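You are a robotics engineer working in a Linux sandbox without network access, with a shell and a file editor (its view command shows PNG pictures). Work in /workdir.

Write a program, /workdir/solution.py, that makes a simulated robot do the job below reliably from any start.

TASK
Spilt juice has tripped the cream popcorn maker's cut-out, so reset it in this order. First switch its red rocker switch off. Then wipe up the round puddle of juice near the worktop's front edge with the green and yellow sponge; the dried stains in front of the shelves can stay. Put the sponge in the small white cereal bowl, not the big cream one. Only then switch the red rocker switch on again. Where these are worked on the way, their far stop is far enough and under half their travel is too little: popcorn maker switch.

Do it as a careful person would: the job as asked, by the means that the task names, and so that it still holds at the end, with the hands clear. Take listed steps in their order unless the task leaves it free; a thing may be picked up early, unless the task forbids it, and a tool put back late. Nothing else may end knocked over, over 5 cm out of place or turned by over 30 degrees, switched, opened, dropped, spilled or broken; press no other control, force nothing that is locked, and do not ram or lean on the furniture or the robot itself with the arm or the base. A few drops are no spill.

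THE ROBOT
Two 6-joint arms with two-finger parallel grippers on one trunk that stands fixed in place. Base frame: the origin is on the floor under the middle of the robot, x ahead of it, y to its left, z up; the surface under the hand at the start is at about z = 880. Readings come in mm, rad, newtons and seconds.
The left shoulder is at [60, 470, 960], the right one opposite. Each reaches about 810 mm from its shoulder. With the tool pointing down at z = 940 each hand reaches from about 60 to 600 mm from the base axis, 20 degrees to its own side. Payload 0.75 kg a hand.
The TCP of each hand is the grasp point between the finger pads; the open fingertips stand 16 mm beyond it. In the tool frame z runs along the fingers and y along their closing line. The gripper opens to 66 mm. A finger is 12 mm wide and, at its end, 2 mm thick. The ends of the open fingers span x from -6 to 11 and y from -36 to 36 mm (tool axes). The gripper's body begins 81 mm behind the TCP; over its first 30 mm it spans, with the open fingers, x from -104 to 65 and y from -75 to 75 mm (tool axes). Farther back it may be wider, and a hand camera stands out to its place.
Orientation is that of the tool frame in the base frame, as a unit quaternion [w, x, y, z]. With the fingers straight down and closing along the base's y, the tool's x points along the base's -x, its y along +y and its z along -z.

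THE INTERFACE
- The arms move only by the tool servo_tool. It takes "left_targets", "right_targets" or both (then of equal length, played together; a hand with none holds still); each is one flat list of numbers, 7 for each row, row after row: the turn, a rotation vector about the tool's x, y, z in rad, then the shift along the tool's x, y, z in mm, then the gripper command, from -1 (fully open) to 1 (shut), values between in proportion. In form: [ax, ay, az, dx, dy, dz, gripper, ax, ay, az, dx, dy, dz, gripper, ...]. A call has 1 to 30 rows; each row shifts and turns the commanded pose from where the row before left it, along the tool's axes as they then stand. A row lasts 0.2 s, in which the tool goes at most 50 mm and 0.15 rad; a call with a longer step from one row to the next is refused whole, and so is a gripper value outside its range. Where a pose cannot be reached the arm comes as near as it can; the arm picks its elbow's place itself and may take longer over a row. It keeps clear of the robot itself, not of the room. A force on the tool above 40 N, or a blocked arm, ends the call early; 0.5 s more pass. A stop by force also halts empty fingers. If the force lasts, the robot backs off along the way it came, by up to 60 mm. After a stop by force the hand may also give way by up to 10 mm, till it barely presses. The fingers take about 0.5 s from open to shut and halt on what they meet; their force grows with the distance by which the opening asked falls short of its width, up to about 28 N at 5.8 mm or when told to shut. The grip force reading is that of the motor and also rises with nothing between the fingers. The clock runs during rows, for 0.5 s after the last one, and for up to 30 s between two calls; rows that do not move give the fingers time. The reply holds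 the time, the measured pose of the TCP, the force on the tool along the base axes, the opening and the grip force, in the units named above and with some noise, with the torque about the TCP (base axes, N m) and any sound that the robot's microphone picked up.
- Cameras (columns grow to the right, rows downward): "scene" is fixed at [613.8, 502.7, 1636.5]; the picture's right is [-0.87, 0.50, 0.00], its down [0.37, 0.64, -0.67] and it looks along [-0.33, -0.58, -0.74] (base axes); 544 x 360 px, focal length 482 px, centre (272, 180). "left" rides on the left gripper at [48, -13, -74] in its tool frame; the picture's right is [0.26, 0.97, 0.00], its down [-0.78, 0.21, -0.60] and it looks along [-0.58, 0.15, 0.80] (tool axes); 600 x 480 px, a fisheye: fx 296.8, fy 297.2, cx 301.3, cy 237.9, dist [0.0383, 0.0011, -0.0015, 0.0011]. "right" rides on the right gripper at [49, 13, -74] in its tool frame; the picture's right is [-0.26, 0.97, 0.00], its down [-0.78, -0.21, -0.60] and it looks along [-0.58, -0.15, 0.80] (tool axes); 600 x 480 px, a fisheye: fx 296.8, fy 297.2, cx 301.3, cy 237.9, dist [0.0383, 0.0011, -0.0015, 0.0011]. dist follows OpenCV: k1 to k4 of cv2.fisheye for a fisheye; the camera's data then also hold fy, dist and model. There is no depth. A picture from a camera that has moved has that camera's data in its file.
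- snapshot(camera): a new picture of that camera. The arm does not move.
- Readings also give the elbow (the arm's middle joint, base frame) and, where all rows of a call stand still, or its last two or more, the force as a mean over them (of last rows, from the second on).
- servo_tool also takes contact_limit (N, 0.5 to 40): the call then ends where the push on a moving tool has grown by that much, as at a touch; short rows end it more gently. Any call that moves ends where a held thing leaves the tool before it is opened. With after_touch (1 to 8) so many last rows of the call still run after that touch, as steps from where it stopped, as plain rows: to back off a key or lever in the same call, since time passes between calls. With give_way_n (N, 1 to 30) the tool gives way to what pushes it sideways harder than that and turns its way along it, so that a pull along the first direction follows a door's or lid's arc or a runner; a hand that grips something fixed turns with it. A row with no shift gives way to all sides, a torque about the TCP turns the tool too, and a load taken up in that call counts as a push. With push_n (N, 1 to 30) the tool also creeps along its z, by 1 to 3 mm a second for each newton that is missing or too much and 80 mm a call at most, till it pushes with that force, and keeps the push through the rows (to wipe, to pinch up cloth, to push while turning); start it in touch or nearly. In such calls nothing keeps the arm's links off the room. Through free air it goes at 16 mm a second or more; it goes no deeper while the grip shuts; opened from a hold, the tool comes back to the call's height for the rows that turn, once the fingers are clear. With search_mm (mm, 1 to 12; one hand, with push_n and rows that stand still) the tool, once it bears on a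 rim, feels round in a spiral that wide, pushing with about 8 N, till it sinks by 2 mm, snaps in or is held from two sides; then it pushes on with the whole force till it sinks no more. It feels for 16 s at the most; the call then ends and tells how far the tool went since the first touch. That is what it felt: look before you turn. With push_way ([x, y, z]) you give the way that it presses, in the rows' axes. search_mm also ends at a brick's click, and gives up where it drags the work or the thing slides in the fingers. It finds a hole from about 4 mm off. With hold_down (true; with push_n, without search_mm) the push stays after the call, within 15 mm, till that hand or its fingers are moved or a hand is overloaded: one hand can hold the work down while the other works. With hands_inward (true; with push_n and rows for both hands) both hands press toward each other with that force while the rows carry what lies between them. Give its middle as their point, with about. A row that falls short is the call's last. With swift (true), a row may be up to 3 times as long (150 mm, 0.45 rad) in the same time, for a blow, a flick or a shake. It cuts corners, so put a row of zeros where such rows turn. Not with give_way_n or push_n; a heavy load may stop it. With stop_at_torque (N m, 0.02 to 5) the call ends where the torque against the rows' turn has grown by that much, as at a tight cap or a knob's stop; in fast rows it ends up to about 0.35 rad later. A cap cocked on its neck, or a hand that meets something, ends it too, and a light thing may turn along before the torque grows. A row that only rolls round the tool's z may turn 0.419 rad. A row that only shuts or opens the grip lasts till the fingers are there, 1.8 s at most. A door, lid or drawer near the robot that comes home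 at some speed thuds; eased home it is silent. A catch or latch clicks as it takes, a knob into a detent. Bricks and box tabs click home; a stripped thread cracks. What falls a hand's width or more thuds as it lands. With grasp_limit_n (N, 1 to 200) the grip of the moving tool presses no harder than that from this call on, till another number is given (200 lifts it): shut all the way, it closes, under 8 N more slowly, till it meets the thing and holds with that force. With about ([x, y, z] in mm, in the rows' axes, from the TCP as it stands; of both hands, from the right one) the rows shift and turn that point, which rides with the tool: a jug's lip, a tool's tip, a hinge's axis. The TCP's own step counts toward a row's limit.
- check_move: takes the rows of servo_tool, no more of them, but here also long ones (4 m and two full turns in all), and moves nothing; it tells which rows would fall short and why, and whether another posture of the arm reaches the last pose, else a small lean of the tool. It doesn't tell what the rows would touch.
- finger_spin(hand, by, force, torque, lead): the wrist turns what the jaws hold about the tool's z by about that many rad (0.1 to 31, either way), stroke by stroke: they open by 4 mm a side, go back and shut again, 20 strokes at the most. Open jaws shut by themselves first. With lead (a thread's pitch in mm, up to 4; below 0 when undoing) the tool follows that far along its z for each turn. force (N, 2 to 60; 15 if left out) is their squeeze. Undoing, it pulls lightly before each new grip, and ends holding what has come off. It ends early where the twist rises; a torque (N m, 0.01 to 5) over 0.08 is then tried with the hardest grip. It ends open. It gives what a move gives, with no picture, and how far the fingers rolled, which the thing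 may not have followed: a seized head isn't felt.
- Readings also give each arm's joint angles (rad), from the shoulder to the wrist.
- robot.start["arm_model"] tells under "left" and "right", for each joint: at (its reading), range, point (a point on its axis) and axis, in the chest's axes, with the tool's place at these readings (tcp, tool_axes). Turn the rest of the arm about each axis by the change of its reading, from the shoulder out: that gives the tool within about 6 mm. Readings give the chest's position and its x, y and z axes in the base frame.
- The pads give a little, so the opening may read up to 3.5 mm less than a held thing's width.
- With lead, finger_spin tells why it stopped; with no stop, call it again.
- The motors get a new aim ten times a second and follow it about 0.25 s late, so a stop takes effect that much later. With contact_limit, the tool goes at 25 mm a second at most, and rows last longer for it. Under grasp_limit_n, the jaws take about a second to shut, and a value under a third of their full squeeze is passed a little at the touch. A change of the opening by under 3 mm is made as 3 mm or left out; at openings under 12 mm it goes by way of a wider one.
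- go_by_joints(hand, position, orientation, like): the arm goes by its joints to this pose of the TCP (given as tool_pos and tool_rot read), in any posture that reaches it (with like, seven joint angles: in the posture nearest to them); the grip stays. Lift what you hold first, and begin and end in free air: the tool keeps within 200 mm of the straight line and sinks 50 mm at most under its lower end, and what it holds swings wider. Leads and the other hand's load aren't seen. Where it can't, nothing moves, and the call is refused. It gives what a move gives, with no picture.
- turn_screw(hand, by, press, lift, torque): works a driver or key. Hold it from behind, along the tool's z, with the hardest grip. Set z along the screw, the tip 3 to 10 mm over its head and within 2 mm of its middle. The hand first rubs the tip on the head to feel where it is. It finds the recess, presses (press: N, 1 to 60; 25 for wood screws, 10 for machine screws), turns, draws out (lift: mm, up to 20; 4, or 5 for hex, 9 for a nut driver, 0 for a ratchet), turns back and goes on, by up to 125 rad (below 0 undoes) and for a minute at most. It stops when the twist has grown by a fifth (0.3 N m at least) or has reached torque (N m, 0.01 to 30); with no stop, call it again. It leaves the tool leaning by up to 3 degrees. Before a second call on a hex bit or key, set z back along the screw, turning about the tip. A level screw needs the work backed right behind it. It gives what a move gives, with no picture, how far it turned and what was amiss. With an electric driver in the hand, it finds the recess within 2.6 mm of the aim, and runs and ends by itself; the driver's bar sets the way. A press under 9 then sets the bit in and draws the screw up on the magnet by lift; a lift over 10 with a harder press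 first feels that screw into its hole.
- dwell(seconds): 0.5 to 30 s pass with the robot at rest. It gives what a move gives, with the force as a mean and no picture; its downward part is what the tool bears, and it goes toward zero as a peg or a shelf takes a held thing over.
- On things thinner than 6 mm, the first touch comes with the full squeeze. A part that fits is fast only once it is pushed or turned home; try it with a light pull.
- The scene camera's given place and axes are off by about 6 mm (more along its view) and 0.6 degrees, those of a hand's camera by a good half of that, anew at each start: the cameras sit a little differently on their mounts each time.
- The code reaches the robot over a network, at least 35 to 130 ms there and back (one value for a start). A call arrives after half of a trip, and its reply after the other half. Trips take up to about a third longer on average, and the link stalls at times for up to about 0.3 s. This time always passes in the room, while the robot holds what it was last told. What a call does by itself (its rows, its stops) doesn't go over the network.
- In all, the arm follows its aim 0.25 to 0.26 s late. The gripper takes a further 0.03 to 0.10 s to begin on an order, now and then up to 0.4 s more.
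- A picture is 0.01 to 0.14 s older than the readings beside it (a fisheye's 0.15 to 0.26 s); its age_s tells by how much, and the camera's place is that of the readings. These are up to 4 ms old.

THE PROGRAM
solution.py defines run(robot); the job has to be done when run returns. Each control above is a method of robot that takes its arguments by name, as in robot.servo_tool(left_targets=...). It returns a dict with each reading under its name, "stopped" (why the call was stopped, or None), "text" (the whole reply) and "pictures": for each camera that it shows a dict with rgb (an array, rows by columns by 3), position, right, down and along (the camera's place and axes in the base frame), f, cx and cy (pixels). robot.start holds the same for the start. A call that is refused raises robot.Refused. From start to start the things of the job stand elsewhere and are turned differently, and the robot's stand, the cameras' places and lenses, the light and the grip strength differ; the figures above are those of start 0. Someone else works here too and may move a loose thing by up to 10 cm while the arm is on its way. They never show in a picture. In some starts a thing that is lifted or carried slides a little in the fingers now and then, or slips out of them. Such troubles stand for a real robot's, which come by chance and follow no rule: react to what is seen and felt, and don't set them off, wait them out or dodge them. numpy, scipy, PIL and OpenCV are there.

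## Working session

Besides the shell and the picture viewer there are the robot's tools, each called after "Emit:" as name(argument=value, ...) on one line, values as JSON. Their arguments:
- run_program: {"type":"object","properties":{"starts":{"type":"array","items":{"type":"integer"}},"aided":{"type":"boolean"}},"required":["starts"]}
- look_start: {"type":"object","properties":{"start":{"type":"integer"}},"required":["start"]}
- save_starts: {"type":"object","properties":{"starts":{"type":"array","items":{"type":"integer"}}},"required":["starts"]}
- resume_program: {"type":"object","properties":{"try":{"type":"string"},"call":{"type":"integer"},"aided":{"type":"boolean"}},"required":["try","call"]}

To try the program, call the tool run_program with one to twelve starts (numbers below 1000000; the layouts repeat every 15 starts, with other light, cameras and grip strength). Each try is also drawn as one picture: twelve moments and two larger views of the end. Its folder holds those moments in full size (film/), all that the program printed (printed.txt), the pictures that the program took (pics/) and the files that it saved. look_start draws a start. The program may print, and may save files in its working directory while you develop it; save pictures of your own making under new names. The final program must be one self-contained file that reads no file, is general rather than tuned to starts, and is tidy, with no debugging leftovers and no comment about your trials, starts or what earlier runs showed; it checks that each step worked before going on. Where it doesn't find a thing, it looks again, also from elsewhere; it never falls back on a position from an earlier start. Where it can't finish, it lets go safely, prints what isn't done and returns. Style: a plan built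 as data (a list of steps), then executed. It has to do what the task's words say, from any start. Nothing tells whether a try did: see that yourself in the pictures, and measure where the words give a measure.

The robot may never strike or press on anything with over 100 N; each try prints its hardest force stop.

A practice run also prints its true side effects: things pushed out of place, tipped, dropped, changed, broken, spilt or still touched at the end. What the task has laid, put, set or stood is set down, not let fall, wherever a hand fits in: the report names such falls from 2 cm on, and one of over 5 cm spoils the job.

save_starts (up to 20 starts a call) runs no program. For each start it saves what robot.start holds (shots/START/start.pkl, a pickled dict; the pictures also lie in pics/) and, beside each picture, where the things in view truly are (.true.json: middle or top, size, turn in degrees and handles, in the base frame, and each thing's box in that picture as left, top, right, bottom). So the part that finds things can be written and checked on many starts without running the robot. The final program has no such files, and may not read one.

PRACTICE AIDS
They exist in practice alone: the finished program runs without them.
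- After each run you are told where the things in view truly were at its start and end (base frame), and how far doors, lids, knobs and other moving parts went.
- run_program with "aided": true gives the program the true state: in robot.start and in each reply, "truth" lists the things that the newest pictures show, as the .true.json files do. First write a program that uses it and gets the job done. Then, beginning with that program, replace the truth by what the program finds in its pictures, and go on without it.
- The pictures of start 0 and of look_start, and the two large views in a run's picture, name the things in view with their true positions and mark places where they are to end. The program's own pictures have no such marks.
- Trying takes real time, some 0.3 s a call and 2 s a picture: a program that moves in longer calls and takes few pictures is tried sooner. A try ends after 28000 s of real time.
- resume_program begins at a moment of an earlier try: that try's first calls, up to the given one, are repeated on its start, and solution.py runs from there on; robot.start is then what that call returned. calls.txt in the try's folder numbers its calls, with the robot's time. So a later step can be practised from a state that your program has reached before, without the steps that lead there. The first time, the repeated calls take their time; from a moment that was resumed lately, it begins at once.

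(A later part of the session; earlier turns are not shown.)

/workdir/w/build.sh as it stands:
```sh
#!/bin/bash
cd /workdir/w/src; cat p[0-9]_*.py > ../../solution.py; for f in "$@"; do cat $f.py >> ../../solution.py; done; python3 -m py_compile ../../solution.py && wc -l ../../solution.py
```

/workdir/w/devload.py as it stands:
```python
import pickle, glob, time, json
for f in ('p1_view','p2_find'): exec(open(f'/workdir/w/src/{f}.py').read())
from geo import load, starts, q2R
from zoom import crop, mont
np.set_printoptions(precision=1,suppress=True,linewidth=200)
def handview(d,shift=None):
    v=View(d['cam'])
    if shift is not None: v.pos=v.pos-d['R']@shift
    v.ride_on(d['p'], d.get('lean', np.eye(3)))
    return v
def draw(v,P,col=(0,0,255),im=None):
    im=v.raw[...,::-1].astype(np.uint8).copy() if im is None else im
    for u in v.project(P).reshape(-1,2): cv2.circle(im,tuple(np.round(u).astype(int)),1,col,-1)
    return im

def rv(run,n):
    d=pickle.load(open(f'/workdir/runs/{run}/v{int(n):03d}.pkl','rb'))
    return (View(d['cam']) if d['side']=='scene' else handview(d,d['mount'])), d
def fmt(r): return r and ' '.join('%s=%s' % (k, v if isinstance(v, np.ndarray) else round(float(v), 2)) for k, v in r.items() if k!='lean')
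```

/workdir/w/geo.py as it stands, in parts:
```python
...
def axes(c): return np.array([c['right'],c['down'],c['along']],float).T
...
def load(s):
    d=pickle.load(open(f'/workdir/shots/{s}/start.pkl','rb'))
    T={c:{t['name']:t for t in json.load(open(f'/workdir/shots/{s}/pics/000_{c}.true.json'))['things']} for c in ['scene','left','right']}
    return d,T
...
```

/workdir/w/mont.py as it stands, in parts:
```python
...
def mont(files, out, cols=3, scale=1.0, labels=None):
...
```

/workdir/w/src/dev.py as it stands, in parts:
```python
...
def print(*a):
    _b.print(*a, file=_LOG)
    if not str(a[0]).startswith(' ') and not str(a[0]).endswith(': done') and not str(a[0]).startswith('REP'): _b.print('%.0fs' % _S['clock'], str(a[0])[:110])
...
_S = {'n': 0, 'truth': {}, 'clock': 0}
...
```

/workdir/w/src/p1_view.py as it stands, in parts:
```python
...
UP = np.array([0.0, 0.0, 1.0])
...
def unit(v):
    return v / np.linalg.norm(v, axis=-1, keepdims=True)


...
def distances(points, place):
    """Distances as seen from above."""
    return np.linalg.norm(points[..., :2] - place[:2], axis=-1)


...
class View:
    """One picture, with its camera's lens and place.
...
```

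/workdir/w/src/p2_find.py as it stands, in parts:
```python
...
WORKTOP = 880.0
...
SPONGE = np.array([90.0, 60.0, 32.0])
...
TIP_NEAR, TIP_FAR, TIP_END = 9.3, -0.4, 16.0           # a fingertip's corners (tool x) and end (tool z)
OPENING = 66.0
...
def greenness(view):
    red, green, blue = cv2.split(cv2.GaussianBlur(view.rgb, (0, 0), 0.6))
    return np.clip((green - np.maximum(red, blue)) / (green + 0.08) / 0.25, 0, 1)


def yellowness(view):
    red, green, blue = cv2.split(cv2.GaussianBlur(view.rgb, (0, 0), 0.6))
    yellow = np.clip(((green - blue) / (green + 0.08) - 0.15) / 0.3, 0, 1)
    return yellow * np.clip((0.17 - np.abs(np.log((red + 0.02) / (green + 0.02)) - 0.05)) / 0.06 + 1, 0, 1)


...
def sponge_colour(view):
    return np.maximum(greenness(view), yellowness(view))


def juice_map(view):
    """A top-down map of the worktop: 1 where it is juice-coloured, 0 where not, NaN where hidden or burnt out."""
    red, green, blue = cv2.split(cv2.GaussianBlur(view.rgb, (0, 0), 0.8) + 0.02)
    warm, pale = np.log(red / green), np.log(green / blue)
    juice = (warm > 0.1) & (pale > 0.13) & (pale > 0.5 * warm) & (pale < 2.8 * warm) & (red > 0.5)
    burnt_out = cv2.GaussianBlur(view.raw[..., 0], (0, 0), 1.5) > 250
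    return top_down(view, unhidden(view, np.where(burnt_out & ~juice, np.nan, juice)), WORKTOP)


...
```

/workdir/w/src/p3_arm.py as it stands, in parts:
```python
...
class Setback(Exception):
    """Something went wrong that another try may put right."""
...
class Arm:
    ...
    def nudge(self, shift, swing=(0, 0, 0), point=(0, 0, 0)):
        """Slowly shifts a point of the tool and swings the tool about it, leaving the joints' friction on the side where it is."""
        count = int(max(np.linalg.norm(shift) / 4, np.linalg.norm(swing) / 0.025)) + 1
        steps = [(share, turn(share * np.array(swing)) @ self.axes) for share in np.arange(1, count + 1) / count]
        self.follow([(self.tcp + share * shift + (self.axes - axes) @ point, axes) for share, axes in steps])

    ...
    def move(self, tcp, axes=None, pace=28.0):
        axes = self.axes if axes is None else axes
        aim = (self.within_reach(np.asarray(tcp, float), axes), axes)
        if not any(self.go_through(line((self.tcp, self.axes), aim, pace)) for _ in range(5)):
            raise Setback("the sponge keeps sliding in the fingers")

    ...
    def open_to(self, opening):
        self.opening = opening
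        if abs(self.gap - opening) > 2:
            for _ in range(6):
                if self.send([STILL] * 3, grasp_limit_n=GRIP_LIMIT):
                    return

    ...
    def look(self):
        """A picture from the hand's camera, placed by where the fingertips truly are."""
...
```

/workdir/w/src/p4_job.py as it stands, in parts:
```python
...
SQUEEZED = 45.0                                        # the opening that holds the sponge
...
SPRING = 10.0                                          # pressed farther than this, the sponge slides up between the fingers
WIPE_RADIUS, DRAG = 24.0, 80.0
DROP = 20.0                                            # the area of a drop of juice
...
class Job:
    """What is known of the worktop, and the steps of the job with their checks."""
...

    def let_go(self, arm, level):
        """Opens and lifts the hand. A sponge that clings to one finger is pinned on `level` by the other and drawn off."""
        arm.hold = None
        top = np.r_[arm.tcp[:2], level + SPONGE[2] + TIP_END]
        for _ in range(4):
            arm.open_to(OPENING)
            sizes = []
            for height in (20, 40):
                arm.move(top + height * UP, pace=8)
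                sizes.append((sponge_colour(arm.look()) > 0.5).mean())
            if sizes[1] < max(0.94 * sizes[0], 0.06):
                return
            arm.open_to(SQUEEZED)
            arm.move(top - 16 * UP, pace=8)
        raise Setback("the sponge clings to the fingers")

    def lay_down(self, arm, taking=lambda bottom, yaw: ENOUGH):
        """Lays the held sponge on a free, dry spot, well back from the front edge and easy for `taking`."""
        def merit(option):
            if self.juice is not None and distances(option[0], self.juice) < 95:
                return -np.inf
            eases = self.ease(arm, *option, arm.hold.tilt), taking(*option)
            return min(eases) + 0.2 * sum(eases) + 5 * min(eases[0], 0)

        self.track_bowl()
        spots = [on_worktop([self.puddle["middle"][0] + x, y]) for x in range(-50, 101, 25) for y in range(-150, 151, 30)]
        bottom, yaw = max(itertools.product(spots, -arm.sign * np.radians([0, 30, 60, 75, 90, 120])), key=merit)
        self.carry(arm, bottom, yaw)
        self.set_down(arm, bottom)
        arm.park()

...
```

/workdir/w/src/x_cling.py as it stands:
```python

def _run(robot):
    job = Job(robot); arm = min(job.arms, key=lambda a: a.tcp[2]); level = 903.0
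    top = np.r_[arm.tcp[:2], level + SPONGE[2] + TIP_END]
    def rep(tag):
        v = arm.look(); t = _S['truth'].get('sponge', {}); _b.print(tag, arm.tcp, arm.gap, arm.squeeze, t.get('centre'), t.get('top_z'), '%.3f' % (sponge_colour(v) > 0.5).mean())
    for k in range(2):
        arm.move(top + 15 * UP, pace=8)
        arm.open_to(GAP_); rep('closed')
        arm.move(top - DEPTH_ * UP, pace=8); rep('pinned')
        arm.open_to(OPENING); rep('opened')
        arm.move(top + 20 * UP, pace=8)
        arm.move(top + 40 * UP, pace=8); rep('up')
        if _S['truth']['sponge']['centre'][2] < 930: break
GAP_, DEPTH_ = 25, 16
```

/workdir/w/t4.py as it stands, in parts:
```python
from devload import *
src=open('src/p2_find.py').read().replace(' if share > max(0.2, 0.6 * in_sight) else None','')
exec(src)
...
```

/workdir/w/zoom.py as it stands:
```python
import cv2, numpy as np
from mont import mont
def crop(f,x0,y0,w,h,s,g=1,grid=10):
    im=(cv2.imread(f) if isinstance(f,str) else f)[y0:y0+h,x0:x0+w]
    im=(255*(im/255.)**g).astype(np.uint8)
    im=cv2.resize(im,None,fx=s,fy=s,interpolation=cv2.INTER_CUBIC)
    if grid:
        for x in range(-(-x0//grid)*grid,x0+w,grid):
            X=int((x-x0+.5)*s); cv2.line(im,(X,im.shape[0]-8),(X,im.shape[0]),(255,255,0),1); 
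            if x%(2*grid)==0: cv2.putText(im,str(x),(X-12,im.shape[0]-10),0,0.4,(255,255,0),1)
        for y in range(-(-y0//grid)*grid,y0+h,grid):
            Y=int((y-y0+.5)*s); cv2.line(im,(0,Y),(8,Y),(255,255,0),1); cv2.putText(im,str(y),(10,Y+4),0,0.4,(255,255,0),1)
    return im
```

View /tmp/a.png

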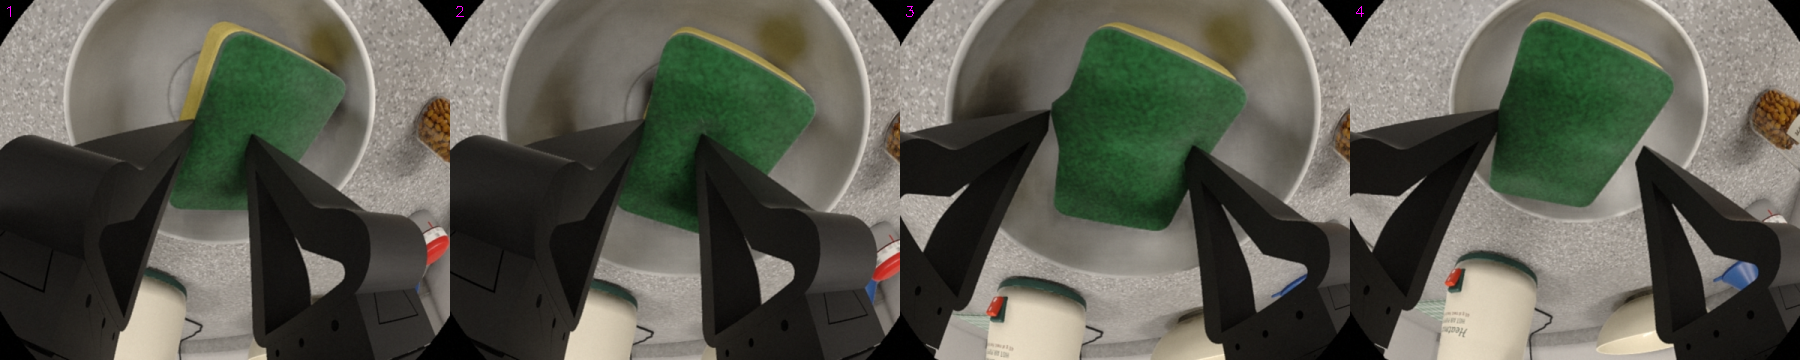

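```bash
cd /workdir/w && sed -i 's/^GAP_, DEPTH_ = .*/GAP_, DEPTH_ = 42, 30/; s/for k in range(2)/for k in range(1)/' src/x_cling.py && ./build.sh dev x_cling
```

```text
1439 ../../solution.py
```

Emit:
resume_program(try="042_start108", call=159, aided=true)

```text
start 108: the program ran to its end; ended at 237 s after 14 calls; force stops 0; side effects: none; picture: runs/045_start108/film.png
truly, at the start (base frame, mm): popcorn maker switch middle [572.0, -110.0, 932.0], turned to 12.0 degrees (shut -12.0, open 12.0); sponge middle [429.0, -172.0, 896.0]; cereal bowl middle [452.0, 140.0, 914.0], turned 17.0 degrees; dispenser knob middle [412.0, -415.0, 1031.0], turned to -0.0 degrees (shut 0.0, open 360.0); dispenser lid middle [465.0, -426.0, 1259.0], turned -101.0 degrees; cereal dispenser middle [475.0, -428.0, 1060.0], turned -101.0 degrees; jar lid middle [550.0, 320.0, 972.0], turned -80.0 degrees; popcorn maker hood middle [650.0, -69.0, 1117.0], turned 180.0 degrees; popping corn jar middle [550.0, 320.0, 927.0], turned -80.0 degrees; popcorn maker middle [648.0, -110.0, 971.0], turned 180.0 degrees
truly, at the end (base frame, mm): popcorn maker switch middle [572.0, -110.0, 931.0], turned to -12.0 degrees (shut -12.0, open 12.0); sponge middle [462.0, 152.0, 921.0]; cereal bowl middle [460.0, 149.0, 914.0], turned 15.0 degrees; jar lid middle [550.0, 320.0, 972.0], turned -80.0 degrees; popping corn jar middle [550.0, 320.0, 927.0], turned -80.0 degrees; dispenser knob middle [412.0, -415.0, 1031.0], turned to -0.0 degrees (shut 0.0, open 360.0); dispenser lid middle [465.0, -426.0, 1259.0], turned -101.0 degrees; cereal dispenser middle [475.0, -428.0, 1060.0], turned -101.0 degrees; top right pantry counter drawer middle [552.0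, 307.0, 749.0], slid to 0.0 (shut 0.0, open 705.0); popcorn maker hood middle [651.0, -69.0, 1117.0], turned 180.0 degrees; dial middle [720.0, 310.0, 928.0], turned to 0.0 degrees (shut 0.0, open 355.0); popcorn maker middle [649.0, -110.0, 971.0], turned 180.0 degrees; kitchen timer middle [720.0, 310.0, 897.0], turned -102.0 degrees; second right pantry counter drawer middle [552.0, 307.0, 612.0], slid to 0.0 (shut 0.0, open 705.0)
truly, parts that move: popcorn maker switch turns from -12 (shut) to 12 (open) degrees: 12 at the start, -12 to 12 on the way, -12 at the end; dispenser knob turns from 0 (shut) to 360 (open) degrees: -0 at the start, -0 to -0 on the way, -0 at the end; top right pantry counter drawer slides from 0 (shut) to 705 (open) mm: 0 at the start, 0 to 0 on the way, 0 at the end; dial turns from 0 (shut) to 355 (open) degrees: 0 at the start, 0 to 0 on the way, 0 at the end; second right pantry counter drawer slides from 0 (shut) to 705 (open) mm: 0 at the start, 0 to 0 on the way, 0 at the end
closed [452.8 137.8 964.1] 42.2 0.3 [459.0, 145.0, 929.0] 953.0 0.139
pinned [450.9 135.7 928.9] 41.8 0.0 [459.0, 144.0, 910.0] 934.0 0.171
opened [451.  135.6 928.3] 65.6 0.0 [467.0, 153.0, 910.0] 934.0 0.158
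up [454.  139.5 989.2] 66.0 0.1 [462.0, 152.0, 921.0] 940.0 0.096
```

```bash
cd /workdir/w && cat > src/x_rock.py <<'E'

def _run(robot):
    job = Job(robot); arm = min(job.arms, key=lambda a: a.tcp[2]); level = 903.0
    top = np.r_[arm.tcp[:2], level + SPONGE[2] + TIP_END]; axes = arm.axes
    def rep(tag):
        v = arm.look(); t = _S['truth'].get('sponge', {}); _b.print(tag, arm.tcp, arm.gap, arm.squeeze, t.get('centre'), t.get('top_z'), '%.3f' % (sponge_colour(v) > 0.5).mean())
    for side in SIDES_:
        arm.open_to(GAP_)
        arm.move(top - DEPTH_ * UP, axes, pace=8); rep('pinned')
        along = unit(np.cross(axes[:, 1], UP))
        arm.nudge(np.zeros(3), -side * np.radians(ROCK_) * along, np.array([4, side * GAP_ / 2, TIP_END])); rep('rocked %d' % side)
        arm.open_to(OPENING); rep('opened')
        arm.move(top + 20 * UP, axes, pace=8)
        arm.move(top + 40 * UP, pace=8); rep('up')
        if _S['truth']['sponge']['centre'][2] < 930: break
GAP_, DEPTH_, ROCK_, SIDES_ = 42, 20, 25, (1, -1)
E
./build.sh dev x_rock
```

```text
1440 ../../solution.py
```

Emit:
resume_program(try="042_start108", call=159, aided=true)

```text
start 108: the program ran to its end; ended at 238 s after 14 calls; force stops 0; side effects: none; picture: runs/046_start108/film.png
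truly, at the start (base frame, mm): popcorn maker switch middle [572.0, -110.0, 932.0], turned to 12.0 degrees (shut -12.0, open 12.0); sponge middle [429.0, -172.0, 896.0]; cereal bowl middle [452.0, 140.0, 914.0], turned 17.0 degrees; dispenser knob middle [412.0, -415.0, 1031.0], turned to -0.0 degrees (shut 0.0, open 360.0); dispenser lid middle [465.0, -426.0, 1259.0], turned -101.0 degrees; cereal dispenser middle [475.0, -428.0, 1060.0], turned -101.0 degrees; jar lid middle [550.0, 320.0, 972.0], turned -80.0 degrees; popcorn maker hood middle [650.0, -69.0, 1117.0], turned 180.0 degrees; popping corn jar middle [550.0, 320.0, 927.0], turned -80.0 degrees; popcorn maker middle [648.0, -110.0, 971.0], turned 180.0 degrees
truly, at the end (base frame, mm): popcorn maker switch middle [572.0, -110.0, 931.0], turned to -12.0 degrees (shut -12.0, open 12.0); sponge middle [444.0, 137.0, 923.0]; cereal bowl middle [452.0, 140.0, 914.0], turned 16.0 degrees; jar lid middle [550.0, 320.0, 972.0], turned -80.0 degrees; popping corn jar middle [550.0, 320.0, 927.0], turned -80.0 degrees; dispenser knob middle [412.0, -415.0, 1031.0], turned to -0.0 degrees (shut 0.0, open 360.0); dispenser lid middle [465.0, -426.0, 1259.0], turned -101.0 degrees; cereal dispenser middle [475.0, -428.0, 1060.0], turned -101.0 degrees; top right pantry counter drawer middle [552.0, 307.0, 749.0], slid to 0.0 (shut 0.0, open 705.0); popcorn maker hood middle [651.0, -69.0, 1117.0], turned 180.0 degrees; popcorn maker middle [649.0, -110.0, 971.0], turned 180.0 degrees; dial middle [720.0, 310.0, 928.0], turned to 0.0 degrees (shut 0.0, open 355.0); kitchen timer middle [720.0, 310.0, 897.0], turned -102.0 degrees; mint sachet middle [714.0, 470.0, 961.0], turned -93.0 degrees; second right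 pantry counter drawer middle [552.0, 307.0, 612.0], slid to 0.0 (shut 0.0, open 705.0)
truly, parts that move: popcorn maker switch turns from -12 (shut) to 12 (open) degrees: 12 at the start, -12 to 12 on the way, -12 at the end; dispenser knob turns from 0 (shut) to 360 (open) degrees: -0 at the start, -0 to -0 on the way, -0 at the end; top right pantry counter drawer slides from 0 (shut) to 705 (open) mm: 0 at the start, 0 to 0 on the way, 0 at the end; dial turns from 0 (shut) to 355 (open) degrees: 0 at the start, 0 to 0 on the way, 0 at the end; second right pantry counter drawer slides from 0 (shut) to 705 (open) mm: 0 at the start, 0 to 0 on the way, 0 at the end
pinned [452.3 136.4 938.1] 41.8 0.1 [459.0, 147.0, 914.0] 935.0 0.167
rocked 1 [457.5 143.2 943.7] 41.5 0.0 [458.0, 145.0, 916.0] 938.0 0.157
opened [456.9 143.3 943.6] 64.3 0.0 [455.0, 143.0, 918.0] 946.0 0.175
up [452.6 137.8 989.7] 65.6 0.1 [444.0, 137.0, 923.0] 949.0 0.097
```

```bash
cd /workdir/w && python3 - <<'E'
s=open('src/p4_job.py').read()
a=s.index('    def let_go('); b=s.index('    def lay_down(')
s=s[:a]+'''    def comes_free(self, arm, top, axes):
        """Opens and lifts the hand; tells whether the sponge stays behind."""
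        arm.open_to(OPENING)
        sizes = []
        for height in (20, 40):
            arm.move(top + height * UP, axes, pace=8)
            sizes.append((sponge_colour(arm.look()) > 0.5).mean())
        return sizes[1] < max(0.94 * sizes[0], 0.06)

    def let_go(self, arm, level):
        """A sponge that clings to one finger is pinned on `level` by the other, and the first is drawn out of it."""
        arm.hold = None
        top, axes = np.r_[arm.tcp[:2], level + SPONGE[2] + TIP_END], arm.axes
        for depth, side in PINNINGS:
            if self.comes_free(arm, top, axes):
                return
            arm.open_to(SQUEEZED)
            arm.move(top - min(depth, level + SPONGE[2] - WORKTOP - 10) * UP, pace=8)
            if side:
                arm.nudge(0 * UP, side * ROCK * unit(np.cross(UP, axes[:, 1])), [0, side * SQUEEZED / 2, TIP_END])
        if not self.comes_free(arm, top, axes):
            raise Setback("the sponge clings to the fingers")

'''+s[b:]
s=s.replace('''WIPE_RADIUS, DRAG =''','''PINNINGS = ((18, 0), (30, 0), (22, 1), (22, -1), (34, 0))      # depth in the sponge; the finger that the hand rocks on
ROCK = np.radians(25)
WIPE_RADIUS, DRAG =''')
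open('src/p4_job.py','w').write(s)
E
cat > src/x_cling.py <<'E'

def _run(robot):
    job = Job(robot); arm = min(job.arms, key=lambda a: a.tcp[2])
    f = job.comes_free
    def g(*a):
        r = f(*a); t = _S['truth'].get('sponge', {}); _b.print(r, t.get('centre'), t.get('top_z'), _S['truth'].get('cereal bowl', {}).get('centre')); return r
    job.comes_free = g
    job.let_go(arm, 903.0)
E
./build.sh dev x_cling
```

```text
1441 ../../solution.py
```

Emit:
resume_program(try="042_start108", call=159, aided=true)

```text
start 108: the program ran to its end; ended at 239 s after 15 calls; force stops 0; side effects: none; picture: runs/047_start108/film.png
truly, at the start (base frame, mm): popcorn maker switch middle [572.0, -110.0, 932.0], turned to 12.0 degrees (shut -12.0, open 12.0); sponge middle [429.0, -172.0, 896.0]; cereal bowl middle [452.0, 140.0, 914.0], turned 17.0 degrees; dispenser knob middle [412.0, -415.0, 1031.0], turned to -0.0 degrees (shut 0.0, open 360.0); dispenser lid middle [465.0, -426.0, 1259.0], turned -101.0 degrees; cereal dispenser middle [475.0, -428.0, 1060.0], turned -101.0 degrees; jar lid middle [550.0, 320.0, 972.0], turned -80.0 degrees; popcorn maker hood middle [650.0, -69.0, 1117.0], turned 180.0 degrees; popping corn jar middle [550.0, 320.0, 927.0], turned -80.0 degrees; popcorn maker middle [648.0, -110.0, 971.0], turned 180.0 degrees
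truly, at the end (base frame, mm): popcorn maker switch middle [572.0, -110.0, 931.0], turned to -12.0 degrees (shut -12.0, open 12.0); sponge middle [448.0, 132.0, 922.0]; cereal bowl middle [452.0, 140.0, 914.0], turned 17.0 degrees; jar lid middle [550.0, 320.0, 972.0], turned -80.0 degrees; popping corn jar middle [550.0, 320.0, 927.0], turned -80.0 degrees; dispenser knob middle [412.0, -415.0, 1031.0], turned to -0.0 degrees (shut 0.0, open 360.0); dispenser lid middle [465.0, -426.0, 1259.0], turned -101.0 degrees; cereal dispenser middle [475.0, -428.0, 1060.0], turned -101.0 degrees; top right pantry counter drawer middle [552.0, 307.0, 749.0], slid to 0.0 (shut 0.0, open 705.0); popcorn maker hood middle [651.0, -69.0, 1117.0], turned 180.0 degrees; popcorn maker middle [649.0, -110.0, 971.0], turned 180.0 degrees; dial middle [720.0, 310.0, 928.0], turned to 0.0 degrees (shut 0.0, open 355.0); kitchen timer middle [720.0, 310.0, 897.0], turned -102.0 degrees; mint sachet middle [714.0, 470.0, 961.0], turned -93.0 degrees; second right pantry counter drawer middle [552.0, 307.0, 612.0], slid to 0.0 (shut 0.0, open 705.0)
truly, parts that move: popcorn maker switch turns from -12 (shut) to 12 (open) degrees: 12 at the start, -12 to 12 on the way, -12 at the end; dispenser knob turns from 0 (shut) to 360 (open) degrees: -0 at the start, -0 to -0 on the way, -0 at the end; top right pantry counter drawer slides from 0 (shut) to 705 (open) mm: 0 at the start, 0 to 0 on the way, 0 at the end; dial turns from 0 (shut) to 355 (open) degrees: 0 at the start, 0 to 0 on the way, 0 at the end; second right pantry counter drawer slides from 0 (shut) to 705 (open) mm: 0 at the start, 0 to 0 on the way, 0 at the end
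False [449.0, 140.0, 953.0] 977.0 [452.0, 140.0, 914.0]
True [448.0, 132.0, 922.0] 947.0 [452.0, 140.0, 914.0]
```

Emit:
resume_program(try="030_start66", call=115, aided=true)

```text
start 66: the program ran to its end; ended at 175 s after 6 calls; force stops 0; side effects: sponge is still touched; picture: runs/048_start66/film.png
truly, at the start (base frame, mm): popcorn maker switch middle [622.0, -160.0, 932.0], turned to 12.0 degrees (shut -12.0, open 12.0); sponge middle [504.0, -210.0, 896.0]; cereal bowl middle [382.0, 69.0, 914.0], turned 1.0 degrees; dispenser knob middle [468.0, -456.0, 1031.0], turned to -0.0 degrees (shut 0.0, open 360.0); cereal dispenser middle [530.0, -473.0, 1060.0], turned -105.0 degrees; jar lid middle [600.0, 270.0, 972.0], turned -80.0 degrees; popcorn maker hood middle [700.0, -119.0, 1117.0], turned -180.0 degrees; popping corn jar middle [600.0, 270.0, 927.0], turned -80.0 degrees; popcorn maker middle [698.0, -160.0, 971.0], turned -180.0 degrees
truly, at the end (base frame, mm): popcorn maker switch middle [623.0, -159.0, 931.0], turned to -12.0 degrees (shut -12.0, open 12.0); sponge middle [386.0, 61.0, 945.0]; cereal bowl middle [382.0, 69.0, 914.0], turned 1.0 degrees; jar lid middle [600.0, 270.0, 972.0], turned -80.0 degrees; popping corn jar middle [600.0, 270.0, 927.0], turned -80.0 degrees; top right pantry counter drawer middle [602.0, 257.0, 749.0], slid to 0.0 (shut 0.0, open 705.0); popcorn maker middle [699.0, -160.0, 971.0], turned 180.0 degrees; popcorn maker hood middle [701.0, -119.0, 1117.0], turned 180.0 degrees; dial middle [770.0, 260.0, 928.0], turned to 0.0 degrees (shut 0.0, open 355.0); kitchen timer middle [770.0, 260.0, 897.0], turned -102.0 degrees
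truly, parts that move: popcorn maker switch turns from -12 (shut) to 12 (open) degrees: 12 at the start, -12 to 12 on the way, -12 at the end; dispenser knob turns from 0 (shut) to 360 (open) degrees: -0 at the start, -0 to -0 on the way, -0 at the end; top right pantry counter drawer slides from 0 (shut) to 705 (open) mm: 0 at the start, 0 to 0 on the way, 0 at the end; dial turns from 0 (shut) to 355 (open) degrees: 0 at the start, 0 to 0 on the way, 0 at the end
True [386.0, 61.0, 945.0] 970.0 [382.0, 69.0, 914.0]
```

```bash
cd /workdir/w && cat > t28.py <<'E'
from devload import *
import os,sys
rows=[]
for r in sorted(sum((glob.glob('/workdir/runs/%s_start*'%p) for p in sys.argv[1:]),[])):
    run=r.split('/')[-1]; fs=sorted(glob.glob(r+'/v*.pkl')); prev=None
    for f in fs:
        d=pickle.load(open(f,'rb'))
        if d['side']=='scene' or d['hold'] or d['gap']<62 or 'sponge' not in d['truth']: prev=None; continue
        if prev and prev['side']==d['side'] and 14<d['p'][2]-prev['p'][2]<28 and distances(d['p'],prev['p'])<8 and d['p'][2]<1000:
            s=[(sponge_colour(View(x['cam']))>0.5).mean() for x in (prev,d)]
            z=[x['truth']['sponge']['centre'][2] for x in (prev,d)]
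            rows.append((z[1]-z[0]>3,s[1]/s[0],run,os.path.basename(f),s,z,d['p'][2]))
        prev=d
free=[r for r in rows if not r[0]]; cl=[r for r in rows if r[0]]
print(len(free),'free ratios',np.percentile([r[1] for r in free],[0,10,50,90,100]).round(2).tolist(),'size2',np.percentile([r[4][1] for r in free],[0,50,100]).round(3).tolist())
for r in sorted(free,key=lambda r:-r[1])[:5]+sorted(cl,key=lambda r:r[1]): print(r[0],'%.2f'%r[1],r[2],r[3],'%.3f %.3f'%tuple(r[4]),r[5],'%.0f'%r[6])
E
python3 t28.py 030 032 034 042 047 048
```

```text
57 free ratios [0.7, 0.73, 0.78, 0.82, 0.91] size2 [0.085, 0.099, 0.155]
False 0.91 030_start66 v043.pkl 0.122 0.111 [927.0, 922.0] 989
False 0.90 030_start66 v045.pkl 0.119 0.107 [925.0, 921.0] 990
False 0.88 030_start1032 v038.pkl 0.114 0.100 [920.0, 920.0] 988
False 0.85 030_start67 v055.pkl 0.135 0.115 [921.0, 921.0] 991
False 0.84 032_start1012 v033.pkl 0.112 0.094 [896.0, 896.0] 968
True 0.96 042_start108 v062.pkl 0.130 0.124 [929.0, 951.0] 991
True 0.98 042_start108 v058.pkl 0.144 0.141 [932.0, 955.0] 991
True 0.98 030_start1015 v054.pkl 0.115 0.113 [930.0, 950.0] 990
True 0.99 042_start107 v042.pkl 0.114 0.113 [928.0, 947.0] 990
True 1.00 042_start109 v056.pkl 0.159 0.159 [933.0, 948.0] 988
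True 1.00 042_start108 v056.pkl 0.143 0.143 [936.0, 955.0] 991
True 1.00 042_start115 v056.pkl 0.163 0.162 [940.0, 965.0] 993
True 1.00 042_start108 v060.pkl 0.139 0.139 [932.0, 954.0] 990
True 1.00 047_start108 v002.pkl 0.144 0.144 [935.0, 953.0] 989
True 1.03 030_start66 v039.pkl 0.118 0.122 [928.0, 951.0] 992
```

```bash
cd /workdir/w && python3 - <<'E'
from devload import *
for k in (1,2):
    v,d=rv('048_start66',k); print(d['p'],'%.3f'%(sponge_colour(v)>0.5).mean(), d['truth'].get('sponge',{}).get('centre'))
s=open('src/p4_job.py').read()
a=s.index('    def comes_free('); b=s.index('    def let_go(')
s=s[:a]+'''    def comes_free(self, arm, top, axes):
        """Opens and lifts the hand, farther if in doubt; tells whether the sponge stays behind and so looks smaller."""
        def size_from(height):
            arm.move(top + height * UP, axes, pace=8)
            return (sponge_colour(arm.look()) > 0.5).mean()

        arm.open_to(OPENING)
        before, after = size_from(20), size_from(40)
        if 0.79 * before < after < 0.97 * before:
            before, after = after, size_from(54)
        return after < max(0.95 * before, 0.06)

'''+s[b:]
open('src/p4_job.py','w').write(s)
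E
./build.sh dev x_cling
```

```text
[376.   66.  972.8] 0.133 [386.0, 65.0, 932.0]
[376.2  61.7 985.8] 0.122 [386.0, 61.0, 945.0]
1444 ../../solution.py
```

Emit:
resume_program(try="030_start66", call=115, aided=true)

```text
start 66: the program ran to its end; ended at 178 s after 9 calls; force stops 0; side effects: sponge is still touched; picture: runs/049_start66/film.png
truly, at the start (base frame, mm): popcorn maker switch middle [622.0, -160.0, 932.0], turned to 12.0 degrees (shut -12.0, open 12.0); sponge middle [504.0, -210.0, 896.0]; cereal bowl middle [382.0, 69.0, 914.0], turned 1.0 degrees; dispenser knob middle [468.0, -456.0, 1031.0], turned to -0.0 degrees (shut 0.0, open 360.0); cereal dispenser middle [530.0, -473.0, 1060.0], turned -105.0 degrees; jar lid middle [600.0, 270.0, 972.0], turned -80.0 degrees; popcorn maker hood middle [700.0, -119.0, 1117.0], turned -180.0 degrees; popping corn jar middle [600.0, 270.0, 927.0], turned -80.0 degrees; popcorn maker middle [698.0, -160.0, 971.0], turned -180.0 degrees
truly, at the end (base frame, mm): popcorn maker switch middle [623.0, -159.0, 931.0], turned to -12.0 degrees (shut -12.0, open 12.0); sponge middle [384.0, 64.0, 965.0]; cereal bowl middle [382.0, 69.0, 914.0], turned 1.0 degrees; jar lid middle [600.0, 270.0, 972.0], turned -80.0 degrees; popping corn jar middle [600.0, 270.0, 927.0], turned -80.0 degrees; popcorn maker hood middle [701.0, -119.0, 1117.0], turned 180.0 degrees; popcorn maker middle [699.0, -160.0, 971.0], turned 180.0 degrees; top right pantry counter drawer middle [602.0, 257.0, 749.0], slid to 0.0 (shut 0.0, open 705.0); dial middle [770.0, 260.0, 928.0], turned to 0.0 degrees (shut 0.0, open 355.0)
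truly, parts that move: popcorn maker switch turns from -12 (shut) to 12 (open) degrees: 12 at the start, -12 to 12 on the way, -12 at the end; dispenser knob turns from 0 (shut) to 360 (open) degrees: -0 at the start, -0 to -0 on the way, -0 at the end; top right pantry counter drawer slides from 0 (shut) to 705 (open) mm: 0 at the start, 0 to 0 on the way, 0 at the end; dial turns from 0 (shut) to 355 (open) degrees: 0 at the start, 0 to 0 on the way, 0 at the end
True [384.0, 64.0, 965.0] 990.0 [382.0, 69.0, 914.0]
```

```bash
cd /workdir/w && python3 - <<'E'
from devload import *
ims=[]
for k in (1,2,3):
    v,d=rv('049_start66',k); print(d['p'],'%.3f'%(sponge_colour(v)>0.5).mean(),'green %.3f'%(greenness(v)>0.5).mean())
    ims.append(np.ascontiguousarray(v.raw[...,::-1].astype(np.uint8)))
for k in (1,2,3):
    v,d=rv('049_start66',k); ims.append(np.dstack([0*v.grey,greenness(v)*255,yellowness(v)*255]).astype(np.uint8))
mont(ims,'/tmp/a.png',3,0.6,list('123123'))
E
```

```text
[376.   66.  972.8] 0.133 green 0.080
[376.5  62.1 986. ] 0.121 green 0.062
[ 374.5   64.8 1006.1] 0.114 green 0.053
```

View /tmp/a.png

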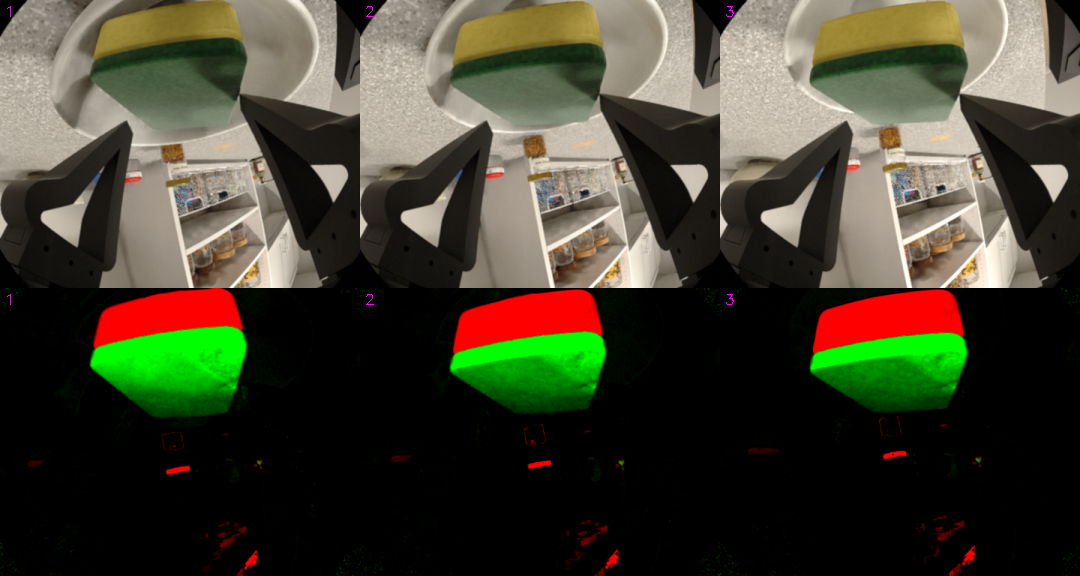

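```bash
cd /workdir/w && cat > t28.py <<'E'
from devload import *
import os,sys
def outline(view):
    contours = cv2.findContours((sponge_colour(view) > 0.3).astype(np.uint8), cv2.RETR_EXTERNAL, cv2.CHAIN_APPROX_SIMPLE)[0]
    return cv2.fillConvexPoly(np.zeros(view.grey.shape, np.uint8), cv2.convexHull(max(contours, key=cv2.contourArea)), 1) > 0
rows=[]
for r in sorted(sum((glob.glob('/workdir/runs/%s_start*'%p) for p in sys.argv[1:]),[])):
    run=r.split('/')[-1]; fs=sorted(glob.glob(r+'/v*.pkl')); prev=None
    for f in fs:
        d=pickle.load(open(f,'rb'))
        if d['side']=='scene' or d['hold'] or d['gap']<62 or 'sponge' not in d['truth']: prev=None; continue
        if prev and prev['side']==d['side'] and 10<d['p'][2]-prev['p'][2]<28 and distances(d['p'],prev['p'])<8 and d['p'][2]<1010:
            m=[outline(View(x['cam'])) for x in (prev,d)]
            z=[x['truth']['sponge']['centre'][2] for x in (prev,d)]
            rows.append((z[1]-z[0]>3,m[1].sum()/m[0].sum(),(m[0]&m[1]).sum()/m[0].sum(),run,os.path.basename(f),m[1].mean(),z,d['p'][2]-prev['p'][2]))
        prev=d
free=[r for r in rows if not r[0]]; cl=[r for r in rows if r[0]]
for k in (1,2,5): print(len(free),np.percentile([r[k] for r in free],[0,10,50,90,100]).round(3).tolist())
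for r in sorted(free,key=lambda r:-r[2])[:6]+sorted(cl,key=lambda r:r[2]): print(r[0],'%.2f %.2f'%r[1:3],r[3],r[4],'%.3f'%r[5],r[6],'%.0f'%r[7])
E
python3 t28.py 022 023 030 032 034 042 047 049
```

```text
136 [0.646, 0.708, 0.762, 0.801, 0.826]
136 [0.574, 0.681, 0.739, 0.777, 0.814]
136 [0.078, 0.092, 0.099, 0.111, 0.158]
False 0.82 0.81 023_start14 v028.pkl 0.081 [896.0, 896.0] 17
False 0.82 0.81 042_start114 v033.pkl 0.108 [896.0, 896.0] 16
False 0.80 0.80 032_start1005 v033.pkl 0.097 [896.0, 896.0] 17
False 0.80 0.80 032_start1013 v033.pkl 0.100 [896.0, 896.0] 17
False 0.82 0.79 030_start1032 v038.pkl 0.098 [920.0, 920.0] 16
False 0.80 0.79 034_start3 v028.pkl 0.110 [896.0, 896.0] 18
True 0.94 0.93 049_start66 v002.pkl 0.141 [932.0, 945.0] 13
True 0.97 0.95 022_start4 v097.pkl 0.140 [906.0, 926.0] 21
True 0.97 0.95 042_start108 v062.pkl 0.136 [929.0, 951.0] 23
True 0.97 0.96 022_start8 v089.pkl 0.140 [917.0, 937.0] 20
True 0.98 0.98 030_start1015 v054.pkl 0.121 [930.0, 950.0] 20
True 0.98 0.98 042_start108 v058.pkl 0.150 [932.0, 955.0] 24
True 0.99 0.98 022_start9 v055.pkl 0.147 [909.0, 930.0] 22
True 0.99 0.98 023_start19 v028.pkl 0.128 [916.0, 930.0] 14
True 1.00 0.98 042_start108 v056.pkl 0.149 [936.0, 955.0] 19
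True 1.00 0.99 042_start109 v056.pkl 0.165 [933.0, 948.0] 16
True 1.05 0.99 030_start66 v039.pkl 0.142 [928.0, 951.0] 23
True 1.00 0.99 049_start66 v003.pkl 0.141 [945.0, 965.0] 20
True 0.99 0.99 022_start8 v046.pkl 0.123 [907.0, 928.0] 21
True 1.00 0.99 042_start115 v056.pkl 0.172 [940.0, 965.0] 24
True 1.00 0.99 022_start8 v031.pkl 0.116 [907.0, 926.0] 18
True 0.99 0.99 042_start107 v042.pkl 0.119 [928.0, 947.0] 19
True 1.00 0.99 047_start108 v002.pkl 0.150 [935.0, 953.0] 17
True 1.00 1.00 042_start108 v060.pkl 0.148 [932.0, 954.0] 22
True 1.00 1.00 022_start4 v042.pkl 0.169 [915.0, 938.0] 23
```

```bash
cd /workdir/w && python3 - <<'E'
def sub(f, a, b):
    s=open('src/'+f).read(); assert s.count(a)==1,(f,a[:50],s.count(a)); open('src/'+f,'w').write(s.replace(a,b))
s=open('src/p4_job.py').read()
a=s.index('    def comes_free('); b=s.index('    def let_go(')
s=s[:a]+'''    def comes_free(self, arm, top, axes):
        """Opens and lifts the hand; tells whether the sponge stays behind, and so recedes in the hand's picture."""
        arm.open_to(OPENING)
        shapes = []
        for height in (20, 40):
            arm.move(top + height * UP, axes, pace=8)
            shapes.append(sponge_shape(arm.look()))
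        return (shapes[0] & shapes[1]).mean() < max(0.87 * shapes[0].mean(), 0.06)

'''+s[b:]
open('src/p4_job.py','w').write(s)
sub('p2_find.py','''def juice_map(view):''','''def sponge_shape(view):
    """The pixels within the outline of the largest sponge-coloured patch."""
    mask, shape = (sponge_colour(view) > 0.3).astype(np.uint8), np.zeros(view.grey.shape, np.uint8)
    contours = cv2.findContours(mask, cv2.RETR_EXTERNAL, cv2.CHAIN_APPROX_SIMPLE)[0]
    if contours:
        cv2.fillConvexPoly(shape, cv2.convexHull(max(contours, key=cv2.contourArea)), 1)
    return shape > 0


def juice_map(view):''')
E
./build.sh dev x_cling; for f in src/p?_*.py; do awk -v f=$f 'length>120{print f":"NR": "$0}' $f; done
```

```text
1450 ../../solution.py
src/p2_find.py:125:     """About where the sponge is, however it lies: a solid patch of its size that is green, or green and yellow; or None."""
src/p2_find.py:167:     p, lean, (share,) = fit_outline(view, [(tint, 0.05, outline)], [*top, yaw], [30, 30, 4, 0.3], (reach, reach, reach / 2, 4, 4, 2, 2))
src/p2_find.py:173:     """The sponge lying flat near that place, either side up: its top's middle, its yaw and the camera's lean; or None."""
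src/p2_find.py:258:     """Top-down maps at the rim's height: how well a ring of its size falls off outward, and stands out, round each place."""
src/p2_find.py:263:     edge = -1.5 * sum(cv2.filter2D(part, -1, ring * way / RING_RADII) for part, way in zip(slope, RING_GRID)) / ring.sum()
src/p2_find.py:351:     count, _, stats, middles = cv2.connectedComponentsWithStats((face & (blue > 0.6 * dull + 0.4 * bright)).astype(np.uint8))
src/p2_find.py:365:     """From close by: the rocker's pivot, the yaw along which it is pressed and, from above, whether it is on; or None."""
src/p3_arm.py:50:     return [(start[0] + share * shift, start[1] @ turn(share * twist)) for share in np.r_[(np.arange(count) + 0.5) / count, 1]]
src/p3_arm.py:85:         """Plays the rows; tells whether to their end. Foam that gives in the grip can pass for a slip and end them early."""
src/p3_arm.py:106:         """Slowly shifts a point of the tool and swings the tool about it, leaving the joints' friction on the side where it is."""
src/p3_arm.py:123:         """Passes through the poses a little high and then lets down, so that the sticky shoulder never leaves it low."""
src/p4_job.py:9: LAST_GAP = 9.0                                         # left under the sponge at release, so that it slides out of the fingers
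src/p4_job.py:10: SPRING = 10.0                                          # pressed farther than this, the sponge slides up between the fingers
src/p4_job.py:21: KEEP_OUT = {"maker": (0, 0, 300, 75), "hood": (0, 70, 300, 50),        # upright posts: x, y from the maker, height, radius
src/p4_job.py:25: Grasp = namedtuple("Grasp", "yaw tilt side fingertip")  # the finger that goes first: its side of the tool, its tip's corner
src/p4_job.py:27: Press = namedtuple("Press", "aim climb tilt depth")    # up the rocker's face; slope of the way; of the hand; past the touch
src/p4_job.py:28: PRESSES = {False: Press(-14.5, np.radians(-15), np.radians(50), 11.0), True: Press(13.0, np.radians(8), np.radians(72), 12.0)}
src/p4_job.py:129:         self.bowl = self.search("cereal bowl", lambda view: find_bowl(view, self.fixtures()), self.views(self.arms[::-1]))
src/p4_job.py:138:         """Takes the bowl's place from a hand's picture, or else from the fixed camera; returns the picture that shows it.
src/p4_job.py:237:             return room + 2 * min(self.right.spare_reach(*poses[0]), 0) - 15 * abs(stance[0]) - 40 * abs(stance[1] - best)
src/p4_job.py:239:         return max(itertools.product(np.radians([0, -10, 10, -20, 20, -30, 30]), best + np.radians([0, -5, 5])), key=merit)
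src/p4_job.py:286:         options = [(arm, holding_pose(place - HOLD_HEIGHT * UP, arm.bearing(place) + twist, tilt), 3 * tilt + twist ** 2)
src/p4_job.py:373:         """The open fingers barely span the sponge: the first goes down beside it and pushes it, then the other swings down."""
src/p4_job.py:460:         spots = [on_worktop([self.puddle["middle"][0] + x, y]) for x in range(-50, 101, 25) for y in range(-150, 151, 30)]
src/p4_job.py:473:         """Gets the sponge into a hand that is well placed for `use`, and if it can be for the bowl too; returns that arm."""
src/p4_job.py:510:         """Moves the sponge aside and has the other hand look where the puddle was; what is left becomes the next aim."""
src/p4_job.py:516:             wet = cv2.morphologyEx(((beyond < 40) & (juice > 0.5)).astype(np.uint8), cv2.MORPH_OPEN, np.ones((2, 2))) > 0
src/p4_job.py:528:         """Looks for the bowl under the held sponge, else from farther back; tells whether it is where it was taken to be."""
src/p4_job.py:548:         """The least share of the sponge that a hand's and the fixed camera show inside the rim; 0 if it is elsewhere."""
```

Emit:
resume_program(try="030_start66", call=115, aided=true)

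```text
start 66: the program ran to its end; ended at 188 s after 15 calls; force stops 0; side effects: none; picture: runs/050_start66/film.png
truly, at the start (base frame, mm): popcorn maker switch middle [622.0, -160.0, 932.0], turned to 12.0 degrees (shut -12.0, open 12.0); sponge middle [504.0, -210.0, 896.0]; cereal bowl middle [382.0, 69.0, 914.0], turned 1.0 degrees; dispenser knob middle [468.0, -456.0, 1031.0], turned to -0.0 degrees (shut 0.0, open 360.0); cereal dispenser middle [530.0, -473.0, 1060.0], turned -105.0 degrees; jar lid middle [600.0, 270.0, 972.0], turned -80.0 degrees; popcorn maker hood middle [700.0, -119.0, 1117.0], turned -180.0 degrees; popping corn jar middle [600.0, 270.0, 927.0], turned -80.0 degrees; popcorn maker middle [698.0, -160.0, 971.0], turned -180.0 degrees
truly, at the end (base frame, mm): popcorn maker switch middle [623.0, -159.0, 931.0], turned to -12.0 degrees (shut -12.0, open 12.0); sponge middle [385.0, 63.0, 922.0]; cereal bowl middle [383.0, 69.0, 914.0], turned 1.0 degrees; jar lid middle [600.0, 270.0, 972.0], turned -80.0 degrees; popping corn jar middle [600.0, 270.0, 927.0], turned -80.0 degrees; top right pantry counter drawer middle [602.0, 257.0, 749.0], slid to 0.0 (shut 0.0, open 705.0); popcorn maker middle [699.0, -160.0, 971.0], turned 180.0 degrees; popcorn maker hood middle [701.0, -119.0, 1117.0], turned 180.0 degrees; dial middle [770.0, 260.0, 928.0], turned to 0.0 degrees (shut 0.0, open 355.0); kitchen timer middle [770.0, 260.0, 897.0], turned -102.0 degrees
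truly, parts that move: popcorn maker switch turns from -12 (shut) to 12 (open) degrees: 12 at the start, -12 to 12 on the way, -12 at the end; dispenser knob turns from 0 (shut) to 360 (open) degrees: -0 at the start, -0 to -0 on the way, -0 at the end; top right pantry counter drawer slides from 0 (shut) to 705 (open) mm: 0 at the start, 0 to 0 on the way, 0 at the end; dial turns from 0 (shut) to 355 (open) degrees: 0 at the start, 0 to 0 on the way, 0 at the end; second right pantry counter drawer slides from 0 (shut) to 705 (open) mm: 0 at the start, 0 to 0 on the way, 0 at the end
False [385.0, 61.0, 948.0] 970.0 [382.0, 69.0, 914.0]
True [385.0, 63.0, 922.0] 945.0 [383.0, 69.0, 914.0]
```

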